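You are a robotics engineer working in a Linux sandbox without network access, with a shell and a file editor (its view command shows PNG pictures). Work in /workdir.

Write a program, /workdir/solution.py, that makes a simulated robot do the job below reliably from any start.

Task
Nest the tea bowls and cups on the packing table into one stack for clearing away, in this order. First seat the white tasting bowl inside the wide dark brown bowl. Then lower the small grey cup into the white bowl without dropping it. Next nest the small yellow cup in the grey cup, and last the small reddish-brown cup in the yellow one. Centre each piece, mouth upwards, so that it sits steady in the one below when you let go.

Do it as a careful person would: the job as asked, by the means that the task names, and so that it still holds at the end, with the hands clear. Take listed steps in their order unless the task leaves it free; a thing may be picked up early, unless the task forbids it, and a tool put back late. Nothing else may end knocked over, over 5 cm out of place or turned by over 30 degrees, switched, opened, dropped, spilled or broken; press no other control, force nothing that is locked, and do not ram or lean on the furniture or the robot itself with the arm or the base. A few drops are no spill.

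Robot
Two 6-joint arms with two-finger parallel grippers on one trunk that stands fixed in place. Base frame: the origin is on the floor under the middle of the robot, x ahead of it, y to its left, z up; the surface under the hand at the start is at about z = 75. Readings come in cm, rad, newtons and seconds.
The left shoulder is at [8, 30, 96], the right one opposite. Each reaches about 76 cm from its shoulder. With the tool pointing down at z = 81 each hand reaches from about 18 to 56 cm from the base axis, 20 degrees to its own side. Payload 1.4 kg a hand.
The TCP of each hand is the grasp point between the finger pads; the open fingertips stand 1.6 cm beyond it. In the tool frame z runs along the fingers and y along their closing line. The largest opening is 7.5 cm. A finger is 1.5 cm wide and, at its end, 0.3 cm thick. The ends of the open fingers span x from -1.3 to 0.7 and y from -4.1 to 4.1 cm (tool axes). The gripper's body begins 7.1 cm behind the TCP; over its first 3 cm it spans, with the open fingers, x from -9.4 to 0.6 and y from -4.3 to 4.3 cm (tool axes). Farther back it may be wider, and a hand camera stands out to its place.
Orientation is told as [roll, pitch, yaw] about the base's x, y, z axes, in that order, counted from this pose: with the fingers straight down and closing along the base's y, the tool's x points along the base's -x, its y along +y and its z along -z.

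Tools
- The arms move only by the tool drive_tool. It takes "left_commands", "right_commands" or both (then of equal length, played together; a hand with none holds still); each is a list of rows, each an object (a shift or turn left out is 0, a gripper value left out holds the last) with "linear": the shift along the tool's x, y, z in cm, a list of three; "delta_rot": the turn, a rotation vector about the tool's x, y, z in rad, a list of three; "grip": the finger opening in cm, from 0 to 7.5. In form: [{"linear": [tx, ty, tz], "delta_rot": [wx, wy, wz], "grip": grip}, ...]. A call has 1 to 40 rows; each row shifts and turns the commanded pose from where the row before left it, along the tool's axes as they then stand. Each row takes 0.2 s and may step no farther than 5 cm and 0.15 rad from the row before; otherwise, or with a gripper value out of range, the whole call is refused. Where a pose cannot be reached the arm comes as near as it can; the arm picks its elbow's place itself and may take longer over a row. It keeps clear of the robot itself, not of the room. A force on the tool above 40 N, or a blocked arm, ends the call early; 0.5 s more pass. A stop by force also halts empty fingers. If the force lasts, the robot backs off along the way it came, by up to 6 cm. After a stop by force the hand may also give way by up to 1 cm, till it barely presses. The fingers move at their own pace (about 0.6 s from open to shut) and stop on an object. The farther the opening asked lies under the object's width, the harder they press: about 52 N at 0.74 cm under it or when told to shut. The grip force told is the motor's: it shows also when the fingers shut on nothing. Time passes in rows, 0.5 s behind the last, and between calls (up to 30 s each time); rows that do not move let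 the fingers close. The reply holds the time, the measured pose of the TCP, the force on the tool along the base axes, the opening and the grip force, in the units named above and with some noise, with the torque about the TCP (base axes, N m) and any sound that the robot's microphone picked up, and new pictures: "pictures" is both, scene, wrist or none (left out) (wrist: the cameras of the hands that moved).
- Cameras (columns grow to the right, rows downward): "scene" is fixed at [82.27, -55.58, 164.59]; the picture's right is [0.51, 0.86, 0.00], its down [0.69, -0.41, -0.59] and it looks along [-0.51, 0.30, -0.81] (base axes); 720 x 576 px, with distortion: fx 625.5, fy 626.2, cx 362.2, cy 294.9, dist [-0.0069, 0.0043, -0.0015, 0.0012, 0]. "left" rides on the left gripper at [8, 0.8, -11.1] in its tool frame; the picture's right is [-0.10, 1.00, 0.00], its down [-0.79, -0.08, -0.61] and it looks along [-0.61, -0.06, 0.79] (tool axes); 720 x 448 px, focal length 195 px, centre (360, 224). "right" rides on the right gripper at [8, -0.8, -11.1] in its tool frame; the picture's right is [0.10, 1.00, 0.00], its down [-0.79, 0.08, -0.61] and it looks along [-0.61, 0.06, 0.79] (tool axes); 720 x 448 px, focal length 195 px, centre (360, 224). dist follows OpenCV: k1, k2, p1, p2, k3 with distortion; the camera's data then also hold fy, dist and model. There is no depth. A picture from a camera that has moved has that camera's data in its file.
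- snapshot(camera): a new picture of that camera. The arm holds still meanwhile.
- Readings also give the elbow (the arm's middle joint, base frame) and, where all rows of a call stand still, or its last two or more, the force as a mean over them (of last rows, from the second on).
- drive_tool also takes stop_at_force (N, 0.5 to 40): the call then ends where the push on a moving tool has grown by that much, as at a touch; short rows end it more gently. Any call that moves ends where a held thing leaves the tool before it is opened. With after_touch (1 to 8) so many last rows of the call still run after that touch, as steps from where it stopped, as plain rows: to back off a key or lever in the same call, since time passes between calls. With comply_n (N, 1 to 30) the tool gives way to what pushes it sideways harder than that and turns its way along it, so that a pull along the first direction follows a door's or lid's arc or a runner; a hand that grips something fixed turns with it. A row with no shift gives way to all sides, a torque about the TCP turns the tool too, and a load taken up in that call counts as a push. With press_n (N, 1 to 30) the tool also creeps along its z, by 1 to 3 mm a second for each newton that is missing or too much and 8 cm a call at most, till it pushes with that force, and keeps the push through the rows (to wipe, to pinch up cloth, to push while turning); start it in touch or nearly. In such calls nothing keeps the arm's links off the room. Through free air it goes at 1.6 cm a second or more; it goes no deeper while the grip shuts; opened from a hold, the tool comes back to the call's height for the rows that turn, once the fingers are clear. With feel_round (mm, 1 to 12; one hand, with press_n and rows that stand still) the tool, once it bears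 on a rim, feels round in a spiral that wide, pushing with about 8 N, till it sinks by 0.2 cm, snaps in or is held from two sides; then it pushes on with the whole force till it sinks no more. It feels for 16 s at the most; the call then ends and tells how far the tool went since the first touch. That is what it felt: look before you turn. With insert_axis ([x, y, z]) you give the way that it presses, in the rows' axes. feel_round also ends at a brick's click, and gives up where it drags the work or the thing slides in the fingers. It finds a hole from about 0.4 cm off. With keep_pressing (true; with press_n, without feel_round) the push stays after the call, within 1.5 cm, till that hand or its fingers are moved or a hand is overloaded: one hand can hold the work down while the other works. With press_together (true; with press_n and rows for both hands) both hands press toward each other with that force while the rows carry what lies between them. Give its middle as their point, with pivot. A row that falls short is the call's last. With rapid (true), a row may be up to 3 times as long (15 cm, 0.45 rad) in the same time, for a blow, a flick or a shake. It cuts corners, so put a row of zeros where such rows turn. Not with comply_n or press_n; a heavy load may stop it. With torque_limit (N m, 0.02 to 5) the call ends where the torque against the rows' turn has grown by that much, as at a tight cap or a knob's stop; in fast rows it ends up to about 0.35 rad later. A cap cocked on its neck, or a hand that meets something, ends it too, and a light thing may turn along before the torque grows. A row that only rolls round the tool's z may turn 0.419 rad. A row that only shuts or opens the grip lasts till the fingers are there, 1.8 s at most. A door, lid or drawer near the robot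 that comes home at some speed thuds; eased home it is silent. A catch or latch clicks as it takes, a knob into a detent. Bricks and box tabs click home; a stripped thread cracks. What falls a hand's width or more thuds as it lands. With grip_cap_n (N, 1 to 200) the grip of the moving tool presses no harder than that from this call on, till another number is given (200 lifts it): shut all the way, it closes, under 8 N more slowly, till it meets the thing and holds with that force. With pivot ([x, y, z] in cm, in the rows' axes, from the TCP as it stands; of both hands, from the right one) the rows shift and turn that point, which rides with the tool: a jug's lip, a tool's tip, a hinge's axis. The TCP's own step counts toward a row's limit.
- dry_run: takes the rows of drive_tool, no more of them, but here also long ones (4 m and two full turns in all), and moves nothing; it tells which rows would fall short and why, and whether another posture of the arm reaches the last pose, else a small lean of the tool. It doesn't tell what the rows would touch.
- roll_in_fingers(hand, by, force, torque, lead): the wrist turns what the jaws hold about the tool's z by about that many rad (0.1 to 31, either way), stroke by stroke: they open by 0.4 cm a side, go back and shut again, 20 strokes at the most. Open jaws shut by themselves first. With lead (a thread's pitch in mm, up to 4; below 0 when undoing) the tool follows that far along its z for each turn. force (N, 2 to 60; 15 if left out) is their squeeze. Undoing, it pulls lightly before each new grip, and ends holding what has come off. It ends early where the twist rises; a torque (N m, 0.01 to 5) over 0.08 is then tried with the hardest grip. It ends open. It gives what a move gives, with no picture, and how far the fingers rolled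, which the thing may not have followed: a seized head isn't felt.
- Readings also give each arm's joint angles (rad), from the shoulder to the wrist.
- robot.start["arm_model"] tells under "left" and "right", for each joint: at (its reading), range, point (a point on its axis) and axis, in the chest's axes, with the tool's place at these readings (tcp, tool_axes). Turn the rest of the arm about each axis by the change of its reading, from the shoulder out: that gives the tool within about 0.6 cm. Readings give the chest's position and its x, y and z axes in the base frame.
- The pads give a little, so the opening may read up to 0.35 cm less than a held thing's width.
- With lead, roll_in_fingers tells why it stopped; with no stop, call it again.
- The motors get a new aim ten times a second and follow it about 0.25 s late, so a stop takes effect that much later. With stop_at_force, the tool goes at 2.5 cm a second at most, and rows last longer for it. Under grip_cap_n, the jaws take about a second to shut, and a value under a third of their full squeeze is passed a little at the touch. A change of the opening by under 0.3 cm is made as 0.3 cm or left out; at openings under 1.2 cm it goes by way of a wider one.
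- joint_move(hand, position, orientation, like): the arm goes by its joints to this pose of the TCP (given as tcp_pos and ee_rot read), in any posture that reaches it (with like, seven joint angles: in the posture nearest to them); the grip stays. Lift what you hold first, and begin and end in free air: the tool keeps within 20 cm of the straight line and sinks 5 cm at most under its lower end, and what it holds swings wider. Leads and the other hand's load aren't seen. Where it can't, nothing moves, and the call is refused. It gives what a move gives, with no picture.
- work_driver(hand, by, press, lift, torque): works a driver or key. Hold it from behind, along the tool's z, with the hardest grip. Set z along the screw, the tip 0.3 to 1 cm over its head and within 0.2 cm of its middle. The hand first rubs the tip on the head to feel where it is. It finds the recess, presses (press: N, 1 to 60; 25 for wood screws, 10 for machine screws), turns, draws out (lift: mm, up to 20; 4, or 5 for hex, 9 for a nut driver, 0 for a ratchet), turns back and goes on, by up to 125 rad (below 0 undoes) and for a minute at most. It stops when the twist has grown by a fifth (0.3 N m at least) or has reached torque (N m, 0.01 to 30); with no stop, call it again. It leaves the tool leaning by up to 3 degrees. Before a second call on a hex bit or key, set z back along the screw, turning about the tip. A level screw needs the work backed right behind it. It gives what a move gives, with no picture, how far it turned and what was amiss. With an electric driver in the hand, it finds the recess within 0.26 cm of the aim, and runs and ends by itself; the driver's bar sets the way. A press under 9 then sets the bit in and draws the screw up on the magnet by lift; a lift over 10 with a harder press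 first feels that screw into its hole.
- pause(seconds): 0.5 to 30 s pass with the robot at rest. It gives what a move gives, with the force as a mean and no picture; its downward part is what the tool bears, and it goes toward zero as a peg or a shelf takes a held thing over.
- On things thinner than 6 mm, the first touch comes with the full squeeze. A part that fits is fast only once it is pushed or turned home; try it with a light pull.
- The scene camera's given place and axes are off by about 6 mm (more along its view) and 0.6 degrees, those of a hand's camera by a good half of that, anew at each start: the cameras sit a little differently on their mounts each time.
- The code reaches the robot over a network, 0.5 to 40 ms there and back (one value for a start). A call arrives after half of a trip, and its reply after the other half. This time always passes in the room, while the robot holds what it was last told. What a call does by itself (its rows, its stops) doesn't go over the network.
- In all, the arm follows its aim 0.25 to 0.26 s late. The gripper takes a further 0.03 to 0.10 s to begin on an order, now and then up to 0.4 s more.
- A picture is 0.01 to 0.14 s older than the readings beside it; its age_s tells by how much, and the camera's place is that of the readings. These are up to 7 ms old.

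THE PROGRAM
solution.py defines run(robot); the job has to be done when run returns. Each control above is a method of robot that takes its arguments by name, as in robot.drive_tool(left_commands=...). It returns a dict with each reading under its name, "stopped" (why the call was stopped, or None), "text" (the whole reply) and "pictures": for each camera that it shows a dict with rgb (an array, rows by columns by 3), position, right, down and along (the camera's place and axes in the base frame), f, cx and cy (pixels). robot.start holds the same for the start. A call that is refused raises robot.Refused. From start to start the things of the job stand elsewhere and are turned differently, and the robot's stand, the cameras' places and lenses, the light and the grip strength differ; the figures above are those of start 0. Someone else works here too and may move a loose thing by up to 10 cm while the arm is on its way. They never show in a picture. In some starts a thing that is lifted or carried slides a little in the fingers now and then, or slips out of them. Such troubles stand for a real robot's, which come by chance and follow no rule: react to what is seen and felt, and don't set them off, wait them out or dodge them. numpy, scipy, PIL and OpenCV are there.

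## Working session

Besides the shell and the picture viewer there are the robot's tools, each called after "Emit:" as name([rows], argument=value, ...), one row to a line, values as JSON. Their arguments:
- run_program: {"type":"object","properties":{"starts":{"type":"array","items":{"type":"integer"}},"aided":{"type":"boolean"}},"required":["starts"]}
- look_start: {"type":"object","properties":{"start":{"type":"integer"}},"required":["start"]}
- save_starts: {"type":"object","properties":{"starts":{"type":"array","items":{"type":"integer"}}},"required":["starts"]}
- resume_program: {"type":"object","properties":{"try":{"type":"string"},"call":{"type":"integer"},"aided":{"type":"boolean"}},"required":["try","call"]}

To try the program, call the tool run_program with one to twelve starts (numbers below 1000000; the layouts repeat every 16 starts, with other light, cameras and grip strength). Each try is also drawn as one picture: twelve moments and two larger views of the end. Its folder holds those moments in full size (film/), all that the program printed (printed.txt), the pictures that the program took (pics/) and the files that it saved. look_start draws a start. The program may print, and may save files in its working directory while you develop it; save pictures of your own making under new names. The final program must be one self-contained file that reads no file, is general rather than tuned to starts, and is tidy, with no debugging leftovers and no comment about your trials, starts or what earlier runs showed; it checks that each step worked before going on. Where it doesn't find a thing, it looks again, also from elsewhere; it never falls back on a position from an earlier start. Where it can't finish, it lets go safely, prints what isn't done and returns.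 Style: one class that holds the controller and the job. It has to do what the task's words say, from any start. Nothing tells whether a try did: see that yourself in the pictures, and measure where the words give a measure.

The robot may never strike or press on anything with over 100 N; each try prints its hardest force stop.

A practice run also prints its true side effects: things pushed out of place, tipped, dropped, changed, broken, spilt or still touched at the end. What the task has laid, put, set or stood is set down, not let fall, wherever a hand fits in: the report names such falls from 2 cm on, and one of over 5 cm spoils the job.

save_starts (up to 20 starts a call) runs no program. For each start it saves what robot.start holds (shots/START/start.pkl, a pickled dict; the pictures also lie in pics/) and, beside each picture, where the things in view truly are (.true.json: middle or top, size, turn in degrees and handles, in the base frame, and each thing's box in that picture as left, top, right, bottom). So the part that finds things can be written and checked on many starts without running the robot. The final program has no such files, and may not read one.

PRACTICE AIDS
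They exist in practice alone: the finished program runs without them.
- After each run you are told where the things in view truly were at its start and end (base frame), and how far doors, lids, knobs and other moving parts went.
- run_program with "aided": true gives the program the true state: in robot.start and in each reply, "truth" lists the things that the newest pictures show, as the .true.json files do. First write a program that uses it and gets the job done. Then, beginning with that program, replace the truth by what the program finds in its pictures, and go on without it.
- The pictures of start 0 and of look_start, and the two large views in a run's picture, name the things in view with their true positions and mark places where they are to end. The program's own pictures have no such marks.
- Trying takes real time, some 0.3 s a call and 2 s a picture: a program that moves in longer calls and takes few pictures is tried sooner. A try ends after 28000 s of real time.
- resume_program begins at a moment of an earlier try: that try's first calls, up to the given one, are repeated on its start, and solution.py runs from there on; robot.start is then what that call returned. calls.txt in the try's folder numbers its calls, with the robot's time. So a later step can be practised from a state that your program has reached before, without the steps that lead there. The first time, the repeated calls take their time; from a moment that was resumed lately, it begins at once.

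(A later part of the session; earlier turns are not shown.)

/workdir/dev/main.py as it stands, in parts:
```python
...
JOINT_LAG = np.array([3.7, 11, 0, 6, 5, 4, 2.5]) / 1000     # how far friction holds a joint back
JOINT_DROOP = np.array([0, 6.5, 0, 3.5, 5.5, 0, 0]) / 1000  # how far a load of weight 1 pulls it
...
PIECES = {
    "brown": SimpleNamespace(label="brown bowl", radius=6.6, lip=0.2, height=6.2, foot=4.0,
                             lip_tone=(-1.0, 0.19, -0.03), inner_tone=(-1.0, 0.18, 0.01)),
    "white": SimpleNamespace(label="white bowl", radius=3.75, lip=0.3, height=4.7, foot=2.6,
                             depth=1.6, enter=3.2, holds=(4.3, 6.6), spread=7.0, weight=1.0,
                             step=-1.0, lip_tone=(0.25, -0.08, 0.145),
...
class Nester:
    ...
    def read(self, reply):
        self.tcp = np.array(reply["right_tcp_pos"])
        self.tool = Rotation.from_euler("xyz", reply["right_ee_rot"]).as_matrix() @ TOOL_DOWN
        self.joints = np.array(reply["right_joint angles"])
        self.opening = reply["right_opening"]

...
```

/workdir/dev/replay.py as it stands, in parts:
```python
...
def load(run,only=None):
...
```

```bash
cd /workdir; wc dev/main.py; cat dev/main.py | sed -n 1,330p
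```

```text
  776  4386 37988 dev/main.py
"""Nests the tea bowls and cups into one stack with the right arm.

Every piece is held from inside: the fingers enter its mouth and spread against the wall, so
nothing has to fit between it and its neighbours or the piece that it goes into. The pieces are
found by their glaze and their round rims, and the hand camera measures them at each approach.
Lengths are in cm, angles in rad.
"""
from types import SimpleNamespace

import cv2
import numpy as np
from scipy.optimize import minimize
from scipy.spatial.transform import Rotation

UP = np.array([0.0, 0.0, 1.0])
TOOL_DOWN = np.diag([-1.0, 1.0, -1.0])
FINGERTIPS = np.array([-0.05, 0.0, 1.6])    # middle between the fingertips, tool frame
TABLE_Z = 75.0
CLEAR_Z = 84.5                              # what travels stays above the tea things
WORK_MIDDLE, WORK_SPAN = np.array([50.0, -32.0]), 40.0
GRIP_LEAN = np.radians(17)                  # at this lean the wedge-shaped fingers stand upright
MAX_LEAN = np.radians(50)
LEAST_BEND = 0.7                            # a straighter elbow follows its aim badly
JOINT_LAG = np.array([3.7, 11, 0, 6, 5, 4, 2.5]) / 1000     # how far friction holds a joint back
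JOINT_DROOP = np.array([0, 6.5, 0, 3.5, 5.5, 0, 0]) / 1000  # how far a load of weight 1 pulls it
STILL = [{"linear": [0, 0, 0]}] * 2

# radius, lip: of the rim's centre line and of the rim's own section. step: how far the nested rim
# lies above the one beneath. depth: how far the fingers enter. enter, holds, spread: the openings
# for going in, between which a wall is held, and that is asked for to hold it.
# Tones are log brightness, log red/green and log blue/green, less those of the table.
CUP = dict(radius=2.78, lip=0.22, height=3.4, foot=1.9, depth=1.35, enter=1.6, holds=(2.6, 4.8),
           spread=5.2, weight=0.5)
PIECES = {
    "brown": SimpleNamespace(label="brown bowl", radius=6.6, lip=0.2, height=6.2, foot=4.0,
                             lip_tone=(-1.0, 0.19, -0.03), inner_tone=(-1.0, 0.18, 0.01)),
    "white": SimpleNamespace(label="white bowl", radius=3.75, lip=0.3, height=4.7, foot=2.6,
                             depth=1.6, enter=3.2, holds=(4.3, 6.6), spread=7.0, weight=1.0,
                             step=-1.0, lip_tone=(0.25, -0.08, 0.145),
                             inner_tone=(-0.2, -0.05, 0.105)),
    "grey": SimpleNamespace(label="grey cup", step=-0.7, **CUP,
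                            lip_tone=(0.0, -0.09, 0.165), inner_tone=(-0.52, -0.115, 0.195)),
    "yellow": SimpleNamespace(label="yellow cup", step=2.0, **CUP,
                              lip_tone=(0.05, -0.05, -0.01), inner_tone=(-0.4, -0.035, -0.085)),
    "red": SimpleNamespace(label="reddish-brown cup", step=2.0, **CUP,
                           lip_tone=(-0.55, 0.31, -0.015), inner_tone=(-1.3, 0.5, -0.115)),
}
ORDER = ["brown", "white", "grey", "yellow", "red"]
BOWL = ORDER[0]

# Sections of a finger: distance from its tip, front edge, back edge, thickness.
FINGER = [(0.0, 0.53, -0.62, 0.27), (2.5, 0.73, -2.6, 0.55), (6.0, 1.0, -5.5, 2.0),
          (6.1, 1.0, -9.5, 2.4), (9.0, 1.0, -9.5, 2.4)]


def turn(vector):
    return cv2.Rodrigues(np.asarray(vector, float))[0]


def turn_of(matrix):
    return Rotation.from_matrix(matrix).as_rotvec()


def unit(vectors):
    return vectors / np.linalg.norm(vectors, axis=-1, keepdims=True)


def tilt(normal):
    return np.arccos(np.clip(normal[2], -1, 1))


def align(source, target):
    """The smallest turn that takes one unit vector into another."""
    axis = np.cross(source, target)
    size = np.linalg.norm(axis)
    return turn(axis * np.arctan2(size, source @ target) / max(size, 1e-9))


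def apart(a, b):
    """Level distance between two points."""
    return np.linalg.norm((a - b)[:2])


def rim_at(centre, normal=UP):
    return SimpleNamespace(centre=centre, normal=normal)


def spokes(normal, count):
    """Unit vectors all round an axis."""
    first = unit(np.cross([0, 1.0, 0], normal))
    angle = np.arange(count) * 2 * np.pi / count
    return np.outer(np.cos(angle), first) + np.outer(np.sin(angle), np.cross(normal, first))


def project(view, points):
    local = (points - view.place) @ view.axes
    depth = np.maximum(local[..., 2], 0.5)
    x, y = local[..., 0] / depth, local[..., 1] / depth
    if view.dist is not None:
        k1, k2, p1, p2, k3 = view.dist
        r2 = np.minimum(x * x + y * y, 1.0)
        gain = 1 + r2 * (k1 + r2 * (k2 + r2 * k3))
        x, y = (x * gain + 2 * p1 * x * y + p2 * (r2 + 2 * x * x),
                y * gain + p1 * (r2 + 2 * y * y) + 2 * p2 * x * y)
    return np.stack([x, y], -1) * view.focal + view.middle


def sample(image, pixels, how=cv2.INTER_LINEAR):
    pixels = pixels.astype(np.float32)
    return cv2.remap(image, pixels[..., 0], pixels[..., 1], how)


class Nester:
    def __init__(self, robot):
        self.robot = robot
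        model, chest = robot.start["arm_model"]["right"], np.array(robot.start["chest position"])
        self.model_joints, self.joint_ranges = np.array(model["at"]), np.array(model["range"])
        self.joint_points, self.joint_axes = model["point"] + chest, np.array(model["axis"])
        self.model_tcp = model["tcp"] + chest
        self.model_tool = Rotation.from_matrix(np.array(model["tool_axes"]).T).as_matrix()
        self.read(robot.start)
        self.aim = self.tcp, self.tool
        picture = robot.start["pictures"]["right"]
        self.mount_axes = self.tool.T @ self.camera_axes(picture)
        self.mount = self.mount_told = self.tool.T @ (picture["position"] - self.tcp)
        self.sag, self.sag_doubt = np.zeros(3), 0.08
        self.rims = {}      # where each piece was last seen
        self.homes = {}     # where each piece was first taken up
        self.load = None    # the held piece: its name, and its rim's centre and normal in the tool
        self.nested = [BOWL]
        self.top = rim_at(np.zeros(3))      # the stack's top rim, counted from the brown bowl's

    # ------------------------------------------------------------------ pictures

    def make_view(self, picture, place=None, axes=None):
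        """A picture with its camera, its colours and a mask of the usable pixels."""
        rgb = picture["rgb"].astype(np.float32)
        lab = cv2.cvtColor(rgb / 255, cv2.COLOR_RGB2Lab) * np.float32([1, 1.5, 1.5])
        log = np.log(cv2.GaussianBlur(rgb, (0, 0), 0.6) + 8)
        mask = np.zeros(rgb.shape[:2], np.uint8)
        mask[3:-3, 3:-3] = 255
        return SimpleNamespace(
            place=np.array(picture["position"]) if place is None else place,
            axes=self.camera_axes(picture) if axes is None else axes,
            focal=np.array([picture["f"], picture.get("fy", picture["f"])]),
            middle=np.array([picture["cx"], picture["cy"]]), dist=picture.get("dist"),
            lab=cv2.GaussianBlur(lab, (0, 0), 0.6), mask=mask, rgb=rgb,
            tone=np.dstack([log.mean(2), log[..., 0] - log[..., 1], log[..., 2] - log[..., 1]]))

    @staticmethod
    def camera_axes(picture):
        return np.array([picture["right"], picture["down"], picture["along"]]).T

    @staticmethod
    def hide(view, points):
        """Takes the outline of a convex body out of the usable pixels."""
        pixels = np.clip(project(view, points), -3000, 3000).round().astype(np.int32)
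        hull = cv2.convexHull(pixels)
        cv2.fillConvexPoly(view.mask, hull, 0)
        cv2.polylines(view.mask, [hull], True, 0, 5)

    @staticmethod
    def balance(view):
        """Makes the tones relative to the table's, which takes out light and colour cast."""
        x, y = np.meshgrid(np.arange(-15, 15, 0.5), np.arange(-30, 30, 0.5))
        pixels = project(view, np.dstack([x, y, 0 * x]) + np.r_[WORK_MIDDLE, TABLE_Z])
        tones = sample(view.tone, pixels)[sample(view.mask, pixels) > 250]
        if len(tones) > 50:
            tones = tones[tones[:, 0] >= np.percentile(tones[:, 0], 40)]
            tones = tones[tones[:, 2] <= np.percentile(tones[:, 2], 75)]
            view.tone -= np.median(tones, 0)

    def scene_view(self, picture):
        view = self.make_view(picture)
        self.balance(view)
        return view

    def hand_view(self, picture):
        """A hand camera's view, with its true mounting and the arm's sag allowed for."""
        tool = Rotation.from_matrix(self.camera_axes(picture) @ self.mount_axes.T).as_matrix()
        tcp = picture["position"] - tool @ self.mount_told
        tool = self.sag_at(tcp) @ tool
        view = self.make_view(picture, tcp + tool @ self.mount, tool @ self.mount_axes)
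        view.tcp, view.tool = tcp, tool
        bodies = [[[x, y, z] for x in (0.7, -9.5) for y in (-5.5, 5.5) for z in (-6.8, -14)]]
        for side in (-1, 1):
            for sections in zip(FINGER, FINGER[1:]):
                bodies.append([[x, side * (self.opening / 2 + y), FINGERTIPS[2] - u]
                               for u, front, back, thick in sections
                               for x in (front, back) for y in (0, thick)])
        for body in bodies:
            self.hide(view, tcp + np.array(body) @ tool.T)
        self.balance(view)
        return view

    def snapshot(self, camera):
        return self.robot.snapshot(camera=camera)["pictures"][camera]

    def look(self):
        """A view from the hand; a held piece is measured in it and then masked out."""
        view = self.hand_view(self.snapshot("right"))
        if self.holding():
            self.measure_load(view)
            self.hide_load(view)
        return view

    def calibrate(self, pictures):
        """Finds where the hand camera sits from the dark fingers' outline in these pictures."""
        bright = np.max([picture["rgb"].max(2) for picture in pictures], 0).astype(np.float32)
        bright = cv2.GaussianBlur(bright, (0, 0), 0.6)
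        camera = self.make_view(pictures[0], self.mount_told, self.mount_axes)
        u = np.linspace(0.4, 2.4, 12)
        front, back, thick = (np.interp(u, np.array(FINGER)[:, 0], column)
                              for column in np.array(FINGER).T[1:])
        half, tip = self.opening / 2, FINGERTIPS[2]
        points, outward = [], []
        for side in (-1, 1):
            inside = project(camera, np.array([0, side * (half + 0.1), 0.2]))
            end = [[FINGER[0][1], side * (half + y), tip] for y in np.linspace(0.08, 0.19, 4)]
            for edge in (np.c_[front, side * (half + thick), tip - u],
                         np.c_[back, np.full(len(u), side * half), tip - u], np.array(end)):
                pixels = project(camera, edge)
                across = unit(pixels[-1] - pixels[0])[::-1] * [1, -1]
                points += list(edge)
                outward += [across * np.sign(across @ (pixels.mean(0) - inside))] * len(edge)
        points, outward = np.array(points), np.array(outward)

        def cost(shift, width):
            pixels = project(camera, points - self.mount_axes @ shift)
            pairs = np.stack([pixels - width * outward, pixels + width * outward], 1)
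            return -np.diff(sample(bright, pairs, cv2.INTER_CUBIC)).mean() / 150

        steps = np.arange(-1, 1.01, 0.1)
        shift = min((np.array([a, b, c]) for a in steps for b in steps for c in steps[::5]),
                    key=lambda s: cost(s, 2))
        for width in (1.5, 0.7):
            simplex = shift + np.vstack([np.zeros(3), np.diag([0.05, 0.05, 0.2])])
            shift = minimize(cost, shift, args=(width,), method="Nelder-Mead",
                             options=dict(initial_simplex=simplex, xatol=0.003, fatol=1e-4)).x
        if cost(shift, 1.5) < -0.25:
            self.mount = self.mount_told + self.mount_axes @ shift

    # ------------------------------------------------------------------ rims

    @staticmethod
    def tone_error(tones, wanted, shade=0.0):
        """How unlike the wanted tone these are; they may be darker by shade."""
        error = tones - np.array(wanted)
        error[..., 0] -= np.clip(error[..., 0], -shade, 0)
        return ((error / ([0.3, 0.04, 0.04] + 0.13 * np.abs(wanted))) ** 2).sum(-1)

    @staticmethod
    def lip_rings(piece):
        """Radii just inside the lip, on it and just outside it."""
        return piece.radius + np.array([-piece.lip - 0.25, 0, piece.lip + 0.2])

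    @staticmethod
    def lip_contrast(name, inside, on, outside):
        """A pale lip stands out on both sides; the dark bowl's does so only from its background."""
        inward, outward = (on - inside)[..., 0], outside - on
        if name == BOWL:
            return np.tanh(np.maximum(outward[..., 0], 0) / 20) - np.tanh(abs(inward) / 20)
        return np.tanh(np.linalg.norm(outward, axis=-1) / 20) + np.tanh(inward / 12)

    def candidates(self, view, name, centre, normal, span):
        """Places in the rim's plane where a lip of the piece's size and tones shows, best first."""
        piece, cell = PIECES[name], 0.1 if span < 8 else 0.2
        margin, half = int((piece.radius + 1) / cell), int(span / cell)
        steps = np.arange(-half - margin, half + margin + 1) * cell
        first, second = spokes(normal, 4)[:2]
        plane = centre + steps[:, None, None] * first + steps[None, :, None] * second
        pixels = project(view, plane)
        seen, lab, tones = (sample(image, pixels) for image in (view.mask, view.lab, view.tone))
        lip, inner = (np.exp(-self.tone_error(tones, wanted) / 2)
                      for wanted in (piece.lip_tone, piece.inner_tone))

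        def at(image, offset):
            i, j = margin + np.round(offset / cell).astype(int)
            return image[i:i + 2 * half + 1, j:j + 2 * half + 1]

        score, count = 0.0, 0.0
        for out in spokes(normal, 36) @ np.array([first, second]).T:
            on = piece.radius * out
            contrast = self.lip_contrast(name, *(at(lab, r * out) for r in self.lip_rings(piece)))
            usable = at(seen, on) > 250
            score = score + usable * (contrast + 0.5 * at(lip, on) + 0.5 * at(inner, 0.7 * on))
            count = count + usable
        score = (score / np.maximum(count, 18)).astype(np.float32)
        peaks = (score == cv2.dilate(score, np.ones((7, 7), np.uint8))) & (score > 0.4)
        return at(plane, np.zeros(2))[peaks][np.argsort(-score[peaks])]

    @staticmethod
    def lip_outline(view, piece, centre, normal):
        """Pixels of a rim's outer, then inner edge, and how far each lies at the back."""
        out = spokes(normal, 90)
        line = centre + piece.radius * out
        ray = unit(line - view.place)
        across = unit(np.cross(np.cross(normal, out), ray))
        across *= piece.lip * np.sign((across * out).sum(1))[:, None]
        backward = np.arctan2((ray * out).sum(1), -ray @ normal)
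        return project(view, np.vstack([line + across, line - across])), backward

    def fit_rim(self, view, name, guess, centre, normal, doubt):
        """Fits a rim, from a guess on, to its outer edge at the back and its inner one in front.

        centre and normal are what is expected; doubt is how far it may differ from them
        (sideways, in height, in tilt).
        """
        piece, state = PIECES[name], np.r_[guess - centre, 0, 0]
        prior = np.diag(1 / np.array(doubt)[[0, 0, 1, 2, 2]] ** 2)

        def pose(x):
            return centre + x[:3], turn([x[3], x[4], 0]) @ normal

        for width in (5, 4, 3, 2.5, 2, 2):
            pixels, backward = self.lip_outline(view, piece, *pose(state))
            count = len(backward)
            loops = pixels.reshape(2, count, 2)
            along = unit((np.roll(loops, -1, 1) - np.roll(loops, 1, 1)).reshape(-1, 2) + 1e-9)
            out = along[:, ::-1] * [1, -1]
            out *= np.sign(((pixels - pixels.mean(0)) * out).sum(1))[:, None]
            steps = np.arange(-width - 1, width + 1.01, 0.25)
            line = pixels[:, None] + steps[:, None] * out[:, None]
            profile = np.mean([sample(view.lab, line + k * along[:, None], cv2.INTER_CUBIC)
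                               for k in (-1.2, 0, 1.2)], 0)
            change, steps = profile[:, 4:] - profile[:, :-4], steps[3:-3]
            edge = np.linalg.norm(change, axis=2)
            if name == BOWL:
                use = np.r_[backward > 0, 0.5 * (backward < -0.15)]
            else:
```

```bash
cd /workdir; cat dev/main.py | sed -n 331,900p
```

```text
                edge[count:] = np.maximum(change[count:, :, 0], 0)
                use = np.r_[np.where(backward > -0.2, 1, 0.15), backward < -0.15]
            whole = max(use.sum(), 1)
            use = use * (sample(view.mask, pixels[:, None])[:, 0] > 250)
            peak = (edge[:, 1:-1] >= edge[:, :-2]) & (edge[:, 1:-1] > edge[:, 2:])
            nearness = np.exp(-0.72 * (steps / width) ** 2)
            best = np.argmax(np.sqrt(edge[:, 1:-1]) * peak * nearness, 1)
            rows = np.arange(2 * count)
            a, b, c = (edge[rows, best + k] for k in range(3))
            offset = steps[best] + 0.125 * np.clip((c - a) / np.maximum(2 * b - a - c, 1e-6), -1, 1)
            weight = use * peak[rows, best] * np.tanh(b / 4) ** 2
            slope = np.array([
                ((self.lip_outline(view, piece, *pose(state + 1e-3 * d))[0] - pixels) * out).sum(1)
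                for d in np.eye(5)]).T / 1e-3
            step = np.zeros(5)
            for scale in width / np.array([2, 3, 5, 5]):
                robust = weight / (1 + ((offset - slope @ step) / scale) ** 2) ** 2
                step = np.linalg.solve(slope.T @ (slope * robust[:, None]) + prior,
                                       slope.T @ (robust * offset) - prior @ state)
            state += step
        agreeing = (weight * (abs(offset - slope @ step) < 0.7)).sum()
        found, axis = pose(state)
        return SimpleNamespace(centre=found, normal=axis, seen=use.sum() / whole,
                               match=agreeing / max(use.sum(), 1), surprise=state @ prior @ state)

    def rate(self, view, name, rim, shade):
        """Adds to a fitted rim how sure it is the piece's, and its rank among other fits."""
        piece = PIECES[name]
        radii = np.r_[self.lip_rings(piece), piece.radius * np.array([0.55, 0.65, 0.75])]
        pixels = project(view, rim.centre + radii[:, None, None] * spokes(rim.normal, 72))
        seen, tones = sample(view.mask, pixels) > 250, sample(view.tone, pixels)
        rim.quality = rim.rank = 0.0
        if rim.seen > 0.25 and seen[1].sum() > 8:
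            glaze = self.tone_error(np.median(tones[1][seen[1]], 0), piece.lip_tone, shade)
            if seen[3:].sum() > 8 and name not in self.nested[:-1]:
                glaze += self.tone_error(np.median(tones[3:][seen[3:]], 0), piece.inner_tone, shade)
            contrast = self.lip_contrast(name, *sample(view.lab, pixels[:3]))[seen[1]].mean()
            rim.quality = rim.match - 0.03 * glaze
            rim.rank = (rim.quality + 0.5 * contrast) * rim.seen ** 0.3 - 0.01 * rim.surprise
        return rim

    def detect(self, view, name, centre, doubt, normal=UP):
        """The piece's rim near where it is expected, or None."""
        span, height_doubt = max(doubt[0], 0.5), doubt[1]
        tracking = span <= 2    # then the piece is under the hand, in its shadow
        middles = [centre] if tracking else self.candidates(view, name, centre, normal, span)[:4]
        guesses = [centre] if tracking else []
        for middle in middles:
            ray = unit(middle - view.place)
            for height in (0, -height_doubt, height_doubt):
                shifted = middle + height * ray / min(ray @ normal, -0.3)
                guesses += list(self.candidates(view, name, shifted, normal, min(span, 2))[:2])
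        shade, least = (0.8, 0.42) if tracking else (0.0, 0.5)
        rims = [self.rate(view, name, self.fit_rim(view, name, guess, centre, normal, doubt), shade)
                for guess in guesses]
        return max((rim for rim in rims if rim.quality > least), key=lambda r: r.rank, default=None)

    # ------------------------------------------------------------------ arm

    def read(self, reply):
        self.tcp = np.array(reply["right_tcp_pos"])
        self.tool = Rotation.from_euler("xyz", reply["right_ee_rot"]).as_matrix() @ TOOL_DOWN
        self.joints = np.array(reply["right_joint angles"])
        self.opening = reply["right_opening"]

    def heading(self, point):
        """The turn about the vertical that takes the arm's plane through a point."""
        x, y = (point - self.joint_points[0])[:2]
        return turn(UP * np.arctan2(y, x))

    def sag_at(self, tcp):
        """The turn from the tool as it reads to the tool as it truly hangs."""
        return turn(self.heading(tcp) @ self.sag)

    def in_room(self, point):
        """Where a point of the tool frame now is."""
        return self.tcp + self.sag_at(self.tcp) @ self.tool @ point

    def forward(self, joints):
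        """The TCP, the tool's axes and the Jacobian (turns weighted by a 20 cm lever)."""
        rotation, shift, lines = np.eye(3), np.zeros(3), []
        angles = joints - self.model_joints
        for axis, point, angle in zip(self.joint_axes, self.joint_points, angles):
            lines.append((rotation @ axis, rotation @ point + shift))
            step = turn(axis * angle)
            shift, rotation = shift + rotation @ (point - step @ point), rotation @ step
        tcp = rotation @ self.model_tcp + shift
        axes, points = np.array(lines).transpose(1, 0, 2)
        jacobian = np.vstack([np.cross(axes, tcp - points).T, 20 * axes.T])
        return tcp, rotation @ self.model_tool, jacobian

    def posture(self, tcp, tool):
        """The joints' angles for a pose, with the elbow bent and all off their stops, or None."""
        low, high = (self.joint_ranges + [0.05, -0.05]).T
        low[3] = LEAST_BEND
        joints = self.joints
        for _ in range(40):
            place, axes, jacobian = self.forward(joints)
            error = np.r_[tcp - place, 20 * turn_of(tool @ axes.T)]
            if np.linalg.norm(error) < 0.01:
                return joints
            step = np.linalg.solve(jacobian.T @ jacobian + 0.2 * np.eye(7), jacobian.T @ error)
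            joints = np.clip(joints + step / max(1, abs(step).max() / 0.4), low, high)
        return None

    def carried(self):
        """The point and axis that are steered, in the tool frame: the load's or the fingers'."""
        if self.load:
            return self.load.centre, self.load.normal
        return FINGERTIPS, np.array([-np.sin(GRIP_LEAN), 0, -np.cos(GRIP_LEAN)])

    def posture_for(self, target, direction=UP):
        """The posture that puts what is steered on a target, leaning out for reach, or None."""
        point, axis = self.carried()
        heading = self.heading(target)
        wanted = align(heading @ TOOL_DOWN @ axis, direction) @ heading @ TOOL_DOWN
        for lean in np.arange(0, MAX_LEAN, 0.015):
            tool = turn(-lean * heading[:, 1]) @ wanted
            tcp = target - tool @ point
            joints = self.posture(tcp, self.sag_at(tcp).T @ tool)
            if joints is not None and tilt(-tool[:, 2]) < MAX_LEAN + tilt(direction):
                return joints
        return None

    def rows_to(self, tcp, tool, pace=4.0, length=0.0):
        """Rows that take the aim straight to a pose; over a given length they ease in and out."""
        start, axes = self.aim
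        self.aim = tcp, tool
        shift, twist = tcp - start, turn_of(axes.T @ tool)
        least = max(np.linalg.norm(shift), 30 * np.linalg.norm(twist))
        shares = np.ones(1 + int(least / pace))
        if length:
            shares = np.zeros(0)
            while shares.sum() < max(least, length):
                count = np.arange(len(shares) + 1)
                shares = np.minimum(np.minimum(0.5 * 2.0 ** count, 0.15 * 2.5 ** count[::-1]), pace)
        shares /= shares.sum()
        return [{"linear": ((axes @ turn(twist * done)).T @ shift * share).tolist(),
                 "delta_rot": (twist * share).tolist()}
                for share, done in zip(shares, np.cumsum(shares) - shares)]

    def drive(self, rows):
        """Plays rows, and tells whether they ran to their end."""
        for first in range(0, len(rows), 40):
            reply = self.robot.drive_tool(right_commands=rows[first:first + 40])
            self.read(reply)
            if reply["stopped"] or any("out of reach" in key for key in reply):
                self.aim = self.tcp, self.tool
                return False
        return True

    def set_grip(self, opening):
        self.read(self.robot.drive_tool(right_commands=[{"grip": opening}]))

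    def joint_way(self, joints, tcp, tool):
        """How the joints turn, in a posture, on the straight way from here to a pose."""
        way = np.r_[tcp - self.tcp, 20 * turn_of(tool @ self.tool.T)]
        return np.linalg.pinv(self.forward(joints)[2], 1e-6) @ way

    def lead(self, way, lag):
        """How far the aim has to lead the joints to take them this way against their friction.

        A joint that stands still at a greater lag than the usual one needs that lag to go on.
        """
        sense = np.tanh(way / 0.002)
        usual = sense * JOINT_LAG - JOINT_DROOP * (PIECES[self.load.name].weight if self.load else 0)
        return usual + sense * np.clip(sense * (lag - usual), 0, 0.015) * np.exp(-abs(way) / 0.1)

    def move(self, target, direction=UP, pace=1.0, grip=None):
        """Takes up the joints' slack, takes what is steered straight to a target and rests."""
        joints = self.posture_for(target, direction)
        if joints is None:
            return False
        pose, lag = self.forward(joints)[:2], self.joint_way(self.joints, *self.aim)
        first, last = self.joint_way(self.joints, *pose), self.joint_way(joints, *pose)
        length = 0.1 + 25 * abs(np.r_[first, last]).max()
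        rows = self.rows_to(*self.forward(self.joints + self.lead(first, lag))[:2])
        rows += self.rows_to(*self.forward(joints + self.lead(last, lag))[:2], pace, length)
        if grip is not None:
            rows[0]["grip"] = grip
        return self.drive(rows + STILL)

    def move_exactly(self, target, direction=UP):
        """Moves slowly to a target and makes up for what it misses by; tells whether it is there."""
        for _ in range(4):
            if not self.move(target, direction, 0.6):
                return False
            miss = np.linalg.norm(target - self.in_room(self.carried()[0]))
            if miss < 0.35:
                break
        return miss < 0.6

    def travel_height(self):
        """The height of what is steered at which it clears the things on the table."""
        return CLEAR_Z + (PIECES[self.load.name].height if self.load else 1.5)

    def rise(self):
        point = self.in_room(self.carried()[0])
        if point[2] > self.travel_height() - 0.6:
            return True
        return self.move(np.r_[point[:2], self.travel_height()], pace=1.2)

    def travel(self, place, grip=None):
        """Goes up, then across to above a place."""
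        return self.rise() and self.move(np.r_[place[:2], self.travel_height()],
                                         pace=2.0 if self.load else 3.0, grip=grip)

    # ------------------------------------------------------------------ finding the pieces

    @staticmethod
    def rim_height(name):
        """The height of a piece's rim when it stands on the table."""
        return TABLE_Z + PIECES[name].height - PIECES[name].lip

    def seat(self, name):
        """Where a piece's rim comes to lie when it is nested on top of the stack."""
        return self.rims[BOWL].centre + self.top.centre + UP * PIECES[name].step

    def sweep(self, view, name):
        """Looks for a piece all over the table in one view and notes where it is."""
        heights = [self.rim_height(name)]
        if name in self.homes and BOWL in self.rims:
            heights.append(self.seat(name)[2])
        for height in heights:
            rim = self.detect(view, name, np.r_[WORK_MIDDLE, height], (WORK_SPAN, 0.5, 0.04))
            if rim:
                self.rims[name] = rim_at(np.r_[rim.centre[:2], height])
                return True
        return False

    def search(self, name):
        """Looks for a piece with both cameras, from here and then from other places."""
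        for offset in (None, (-6, -14), (-6, 14), (4, 0), (-12, 0)):
            if offset:
                self.travel(WORK_MIDDLE + offset)
            if self.sweep(self.look(), name):
                return
            if self.sweep(self.scene_view(self.snapshot("scene")), name):
                return
        raise RuntimeError(f"the {PIECES[name].label} is not to be seen standing upright")

    def measure(self, view, name, span, height_doubt):
        """Measures a piece near where it was last seen.

        One that has not been handled stands level, so its seeming tilt tells the arm's sag.
        """
        last, level = self.rims[name], name not in self.homes
        doubt = span, height_doubt, self.sag_doubt if level else 0.1
        rim = self.detect(view, name, last.centre, doubt, last.normal)
        if rim and level:
            righting = align(rim.normal, UP)
            self.sag = self.sag + self.heading(view.tcp).T @ turn_of(righting)
            self.sag_doubt = max(self.sag_doubt / 4, 0.012)
            rim = rim_at(view.tcp + righting @ (rim.centre - view.tcp))
            view.place = view.tcp + righting @ (view.place - view.tcp)
            view.axes, view.tool = righting @ view.axes, righting @ view.tool
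        if rim:
            self.rims[name] = rim
        return rim

    def measure_top(self, view):
        """Measures how the stack's top piece lies in the brown bowl, as seen in the same view."""
        if self.nested[-1] != BOWL:
            bowl = self.rims[BOWL].centre
            rim = self.detect(view, self.nested[-1], bowl + self.top.centre, (0.8, 0.15, 0.03),
                              self.top.normal)
            if rim:
                self.top = rim_at(rim.centre - bowl, rim.normal)

    def measure_load(self, view):
        """Measures how the held piece sits on the fingers; it may slide down them or tip."""
        load, fits = self.load, []
        depth = (load.centre - FINGERTIPS) @ load.normal
        for slide, tip in ((0, 0), (0.7, 0), (0, -0.15), (0, 0.15), (0, -0.3), (0, 0.3)):
            normal = view.tool @ turn([0, tip, 0]) @ load.normal
            expected = view.tcp + view.tool @ FINGERTIPS + (depth - slide) * normal
            rim = self.detect(view, load.name, expected, (0.12, 0.4, 0.08), normal)
            if rim:
                fits.append((rim.rank - (0.06 if slide or tip else 0), rim))
        if fits:
            rim = max(fits, key=lambda fit: fit[0])[1]
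            load.centre = view.tool.T @ (rim.centre - view.tcp)
            load.normal = view.tool.T @ rim.normal

    def hide_load(self, view):
        piece = PIECES[self.load.name]
        outer = piece.radius + piece.lip
        profile = [(outer, piece.lip), (outer, -piece.lip), (0.9 * outer, -0.45 * piece.height),
                   (0.72 * outer, -0.75 * piece.height), (piece.foot, piece.lip - piece.height)]
        body = np.vstack([self.load.centre + radius * spokes(self.load.normal, 24)
                          + height * self.load.normal for radius, height in profile])
        self.hide(view, view.tcp + body @ view.tool.T)

    def holding(self):
        """Whether the spread fingers still bear on a wall; if not, the load is taken as lost."""
        if self.load:
            name = self.load.name
            narrow, wide = PIECES[name].holds
            if not narrow < self.opening < wide:
                place = self.in_room(self.load.centre)[:2]
                self.rims[name], self.load = rim_at(np.r_[place, self.rim_height(name)]), None
        return self.load is not None

    def come_over(self, name, grip=None):
        """Goes to above a piece until it is seen where it was expected; returns that view."""
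        if name not in self.rims:
            self.search(name)
        for _ in range(8):
            expected = self.rims[name].centre
            arrived = self.travel(expected, grip)
            view = self.look()
            rim = self.measure(view, name, 5.0, 0.5)
            if not rim:
                if not self.sweep(view, name):
                    self.search(name)
            elif arrived and np.linalg.norm(rim.centre - expected) < 1.2:
                return view
        raise RuntimeError(f"the hand does not get above the {PIECES[name].label}")

    # ------------------------------------------------------------------ the job

    def prepare(self):
        """Finds the pieces and calibrates the hand camera on the way to the first of them."""
        pictures = self.robot.start["pictures"]
        scene = self.scene_view(pictures["scene"])
        for name in ORDER:
            self.sweep(scene, name)
        first = self.rims[ORDER[1]].centre[:2] if ORDER[1] in self.rims else WORK_MIDDLE
        shots = [pictures["right"]]
        self.move(np.r_[(first + self.tcp[:2]) / 2, CLEAR_Z + 8], pace=3.0)
        shots.append(self.snapshot("right"))
        self.travel(first)
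        self.calibrate(shots + [self.snapshot("right")])

    def pick(self, name):
        """One try at taking a piece from inside and lifting it."""
        piece = PIECES[name]
        self.come_over(name, piece.enter)
        rim = self.rims[name]
        if not self.move(rim.centre + rim.normal * (piece.lip + 1.2), rim.normal, 1.5):
            return False
        rim = self.measure(self.look(), name, 1.0, 0.2)
        if not rim or apart(rim.centre, self.in_room(FINGERTIPS)) > 1.5:
            return False
        if not self.move_exactly(rim.centre + rim.normal * (piece.lip - piece.depth), rim.normal):
            return False
        self.set_grip(piece.spread)
        tool = self.sag_at(self.tcp) @ self.tool
        self.homes.setdefault(name, rim.centre)
        self.load = SimpleNamespace(name=name, centre=tool.T @ (rim.centre - self.tcp),
                                    normal=tool.T @ rim.normal)
        if self.holding():
            self.rise()
        if not self.holding():
            self.set_grip(piece.enter)
        return self.holding()

    def set_down(self, seat):
        """Lowers the load until it sinks no more; tells whether its rim is then at seat.

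        Well above the seat a halt may be only the joints' slack, so there it has to last longer.
        """
        if not self.move_exactly(seat + UP * 0.7):
            return False
        heights = []
        while self.holding():
            height = self.in_room(self.load.centre)[2] - seat[2]
            steps = 2 if height < 0.3 else 5
            if height < -1 or (len(heights) >= steps and heights[-steps] - height < 0.2):
                return abs(height) < 0.8
            heights.append(height)
            if not self.drive(self.rows_to(self.aim[0] - UP * 0.25, self.aim[1], 0.15, 0.25)):
                break
        return False

    def let_go(self):
        name = self.load.name
        self.rims[name], self.load = rim_at(self.in_room(self.load.centre)), None
        self.set_grip(PIECES[name].enter)
        self.rise()

    def place(self, name):
        """One try at lowering the held piece into the stack, looking on the way, and letting go."""
        piece = PIECES[name]
        self.measure_top(self.come_over(BOWL))
        clear = piece.height - piece.lip - piece.step + 1.2
        for height in np.arange(clear, 2, -2.5):
            if not (self.holding() and self.move(self.seat(name) + UP * height)):
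                return False
            if not (self.measure(self.look(), BOWL, 1.0, 0.15) and self.holding()):
                return False
            if apart(self.seat(name), self.in_room(self.load.centre)) > 1.2:
                return False
        if not self.set_down(self.seat(name)):
            return False
        self.let_go()
        return True

    def seated(self, name):
        """Whether a piece sits centred, level and at the right depth on top of the stack."""
        view = self.come_over(BOWL)
        seat = self.seat(name)
        rim = self.detect(view, name, seat, (1.5, 0.4, 0.1))
        if not rim:
            return False
        self.rims[name] = rim
        off, proud = apart(rim.centre, seat), rim.centre[2] - seat[2]
        slant = np.degrees(tilt(rim.normal))
        print(f"The {PIECES[name].label} is {off:.1f} cm off centre, {proud:+.1f} cm above its "
              f"seat and tilted by {slant:.0f} degrees.")
        return off < 0.7 and abs(proud) < 0.6 and slant < 7

    def nest(self, name):
        for _ in range(10):
            if (self.holding() or self.pick(name)) and self.place(name) and self.seated(name):
                rim = self.rims[name]
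                self.top = rim_at(rim.centre - self.rims[BOWL].centre, rim.normal)
                self.nested.append(name)
                return
        raise RuntimeError(f"the {PIECES[name].label} could not be seated")

    def withdraw(self):
        """Stands a piece that is still held back where it came from, and takes the hand clear."""
        if self.holding():
            home = self.homes[self.load.name]
            if self.travel(home):
                self.set_down(home)
        if self.holding():
            self.let_go()
        if self.rise():
            self.move(np.r_[WORK_MIDDLE - [15, 0], CLEAR_Z + 12], pace=3.0)

    def run(self):
        try:
            self.prepare()
            for name in ORDER[1:]:
                self.nest(name)
            print("The stack is complete.")
        except (RuntimeError, self.robot.Refused) as trouble:
            left = ", ".join(PIECES[name].label for name in ORDER if name not in self.nested)
            print(f"Stopped: {trouble}. Not nested: {left}.")
        self.withdraw()


def run(robot):
    Nester(robot).run()
```

```bash
cd /workdir; python3 - <<'EOF'
p='dev/main.py'
s=open(p).read()
s=s.replace('''        sense = np.tanh(way / 0.002)
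        usual = sense * JOINT_LAG - JOINT_DROOP * (PIECES[self.load.name].weight if self.load else 0)
''','''        sense, weight = np.tanh(way / 0.002), PIECES[self.load.name].weight if self.load else 0
        usual = sense * JOINT_LAG - weight * JOINT_DROOP
''')
s=s.replace('''"""Moves slowly to a target and makes up for what it misses by; tells whether it is there."""''','''"""Moves slowly to a target and makes up for any miss; tells whether it is there."""''')
s=s.replace('''# for going in, between which a wall is held, and that is asked for to hold it.
''','''# for going in, between which a wall is held, and that is asked for to hold it. weight: relative
# to the white bowl's.
''')
open(p,'w').write(s)
EOF
awk 'length>100{print FILENAME": "FNR}' dev/main.py; python3 -m pyflakes dev/main.py 2>&1 | head; cp dev/main.py solution.py; python3 -c "import ast;ast.parse(open('solution.py').read())"; sed -n 26,34p solution.py; grep -n "open(\|pickle\|truth" solution.py
```

```text
python3.13: No module named pyflakes
STILL = [{"linear": [0, 0, 0]}] * 2

# radius, lip: of the rim's centre line and of the rim's own section. step: how far the nested rim
# lies above the one beneath. depth: how far the fingers enter. enter, holds, spread: the openings
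# for going in, between which a wall is held, and that is asked for to hold it. weight: relative
# to the white bowl's.
# Tones are log brightness, log red/green and log blue/green, less those of the table.
CUP = dict(radius=2.78, lip=0.22, height=3.4, foot=1.9, depth=1.35, enter=1.6, holds=(2.6, 4.8),
           spread=5.2, weight=0.5)
```

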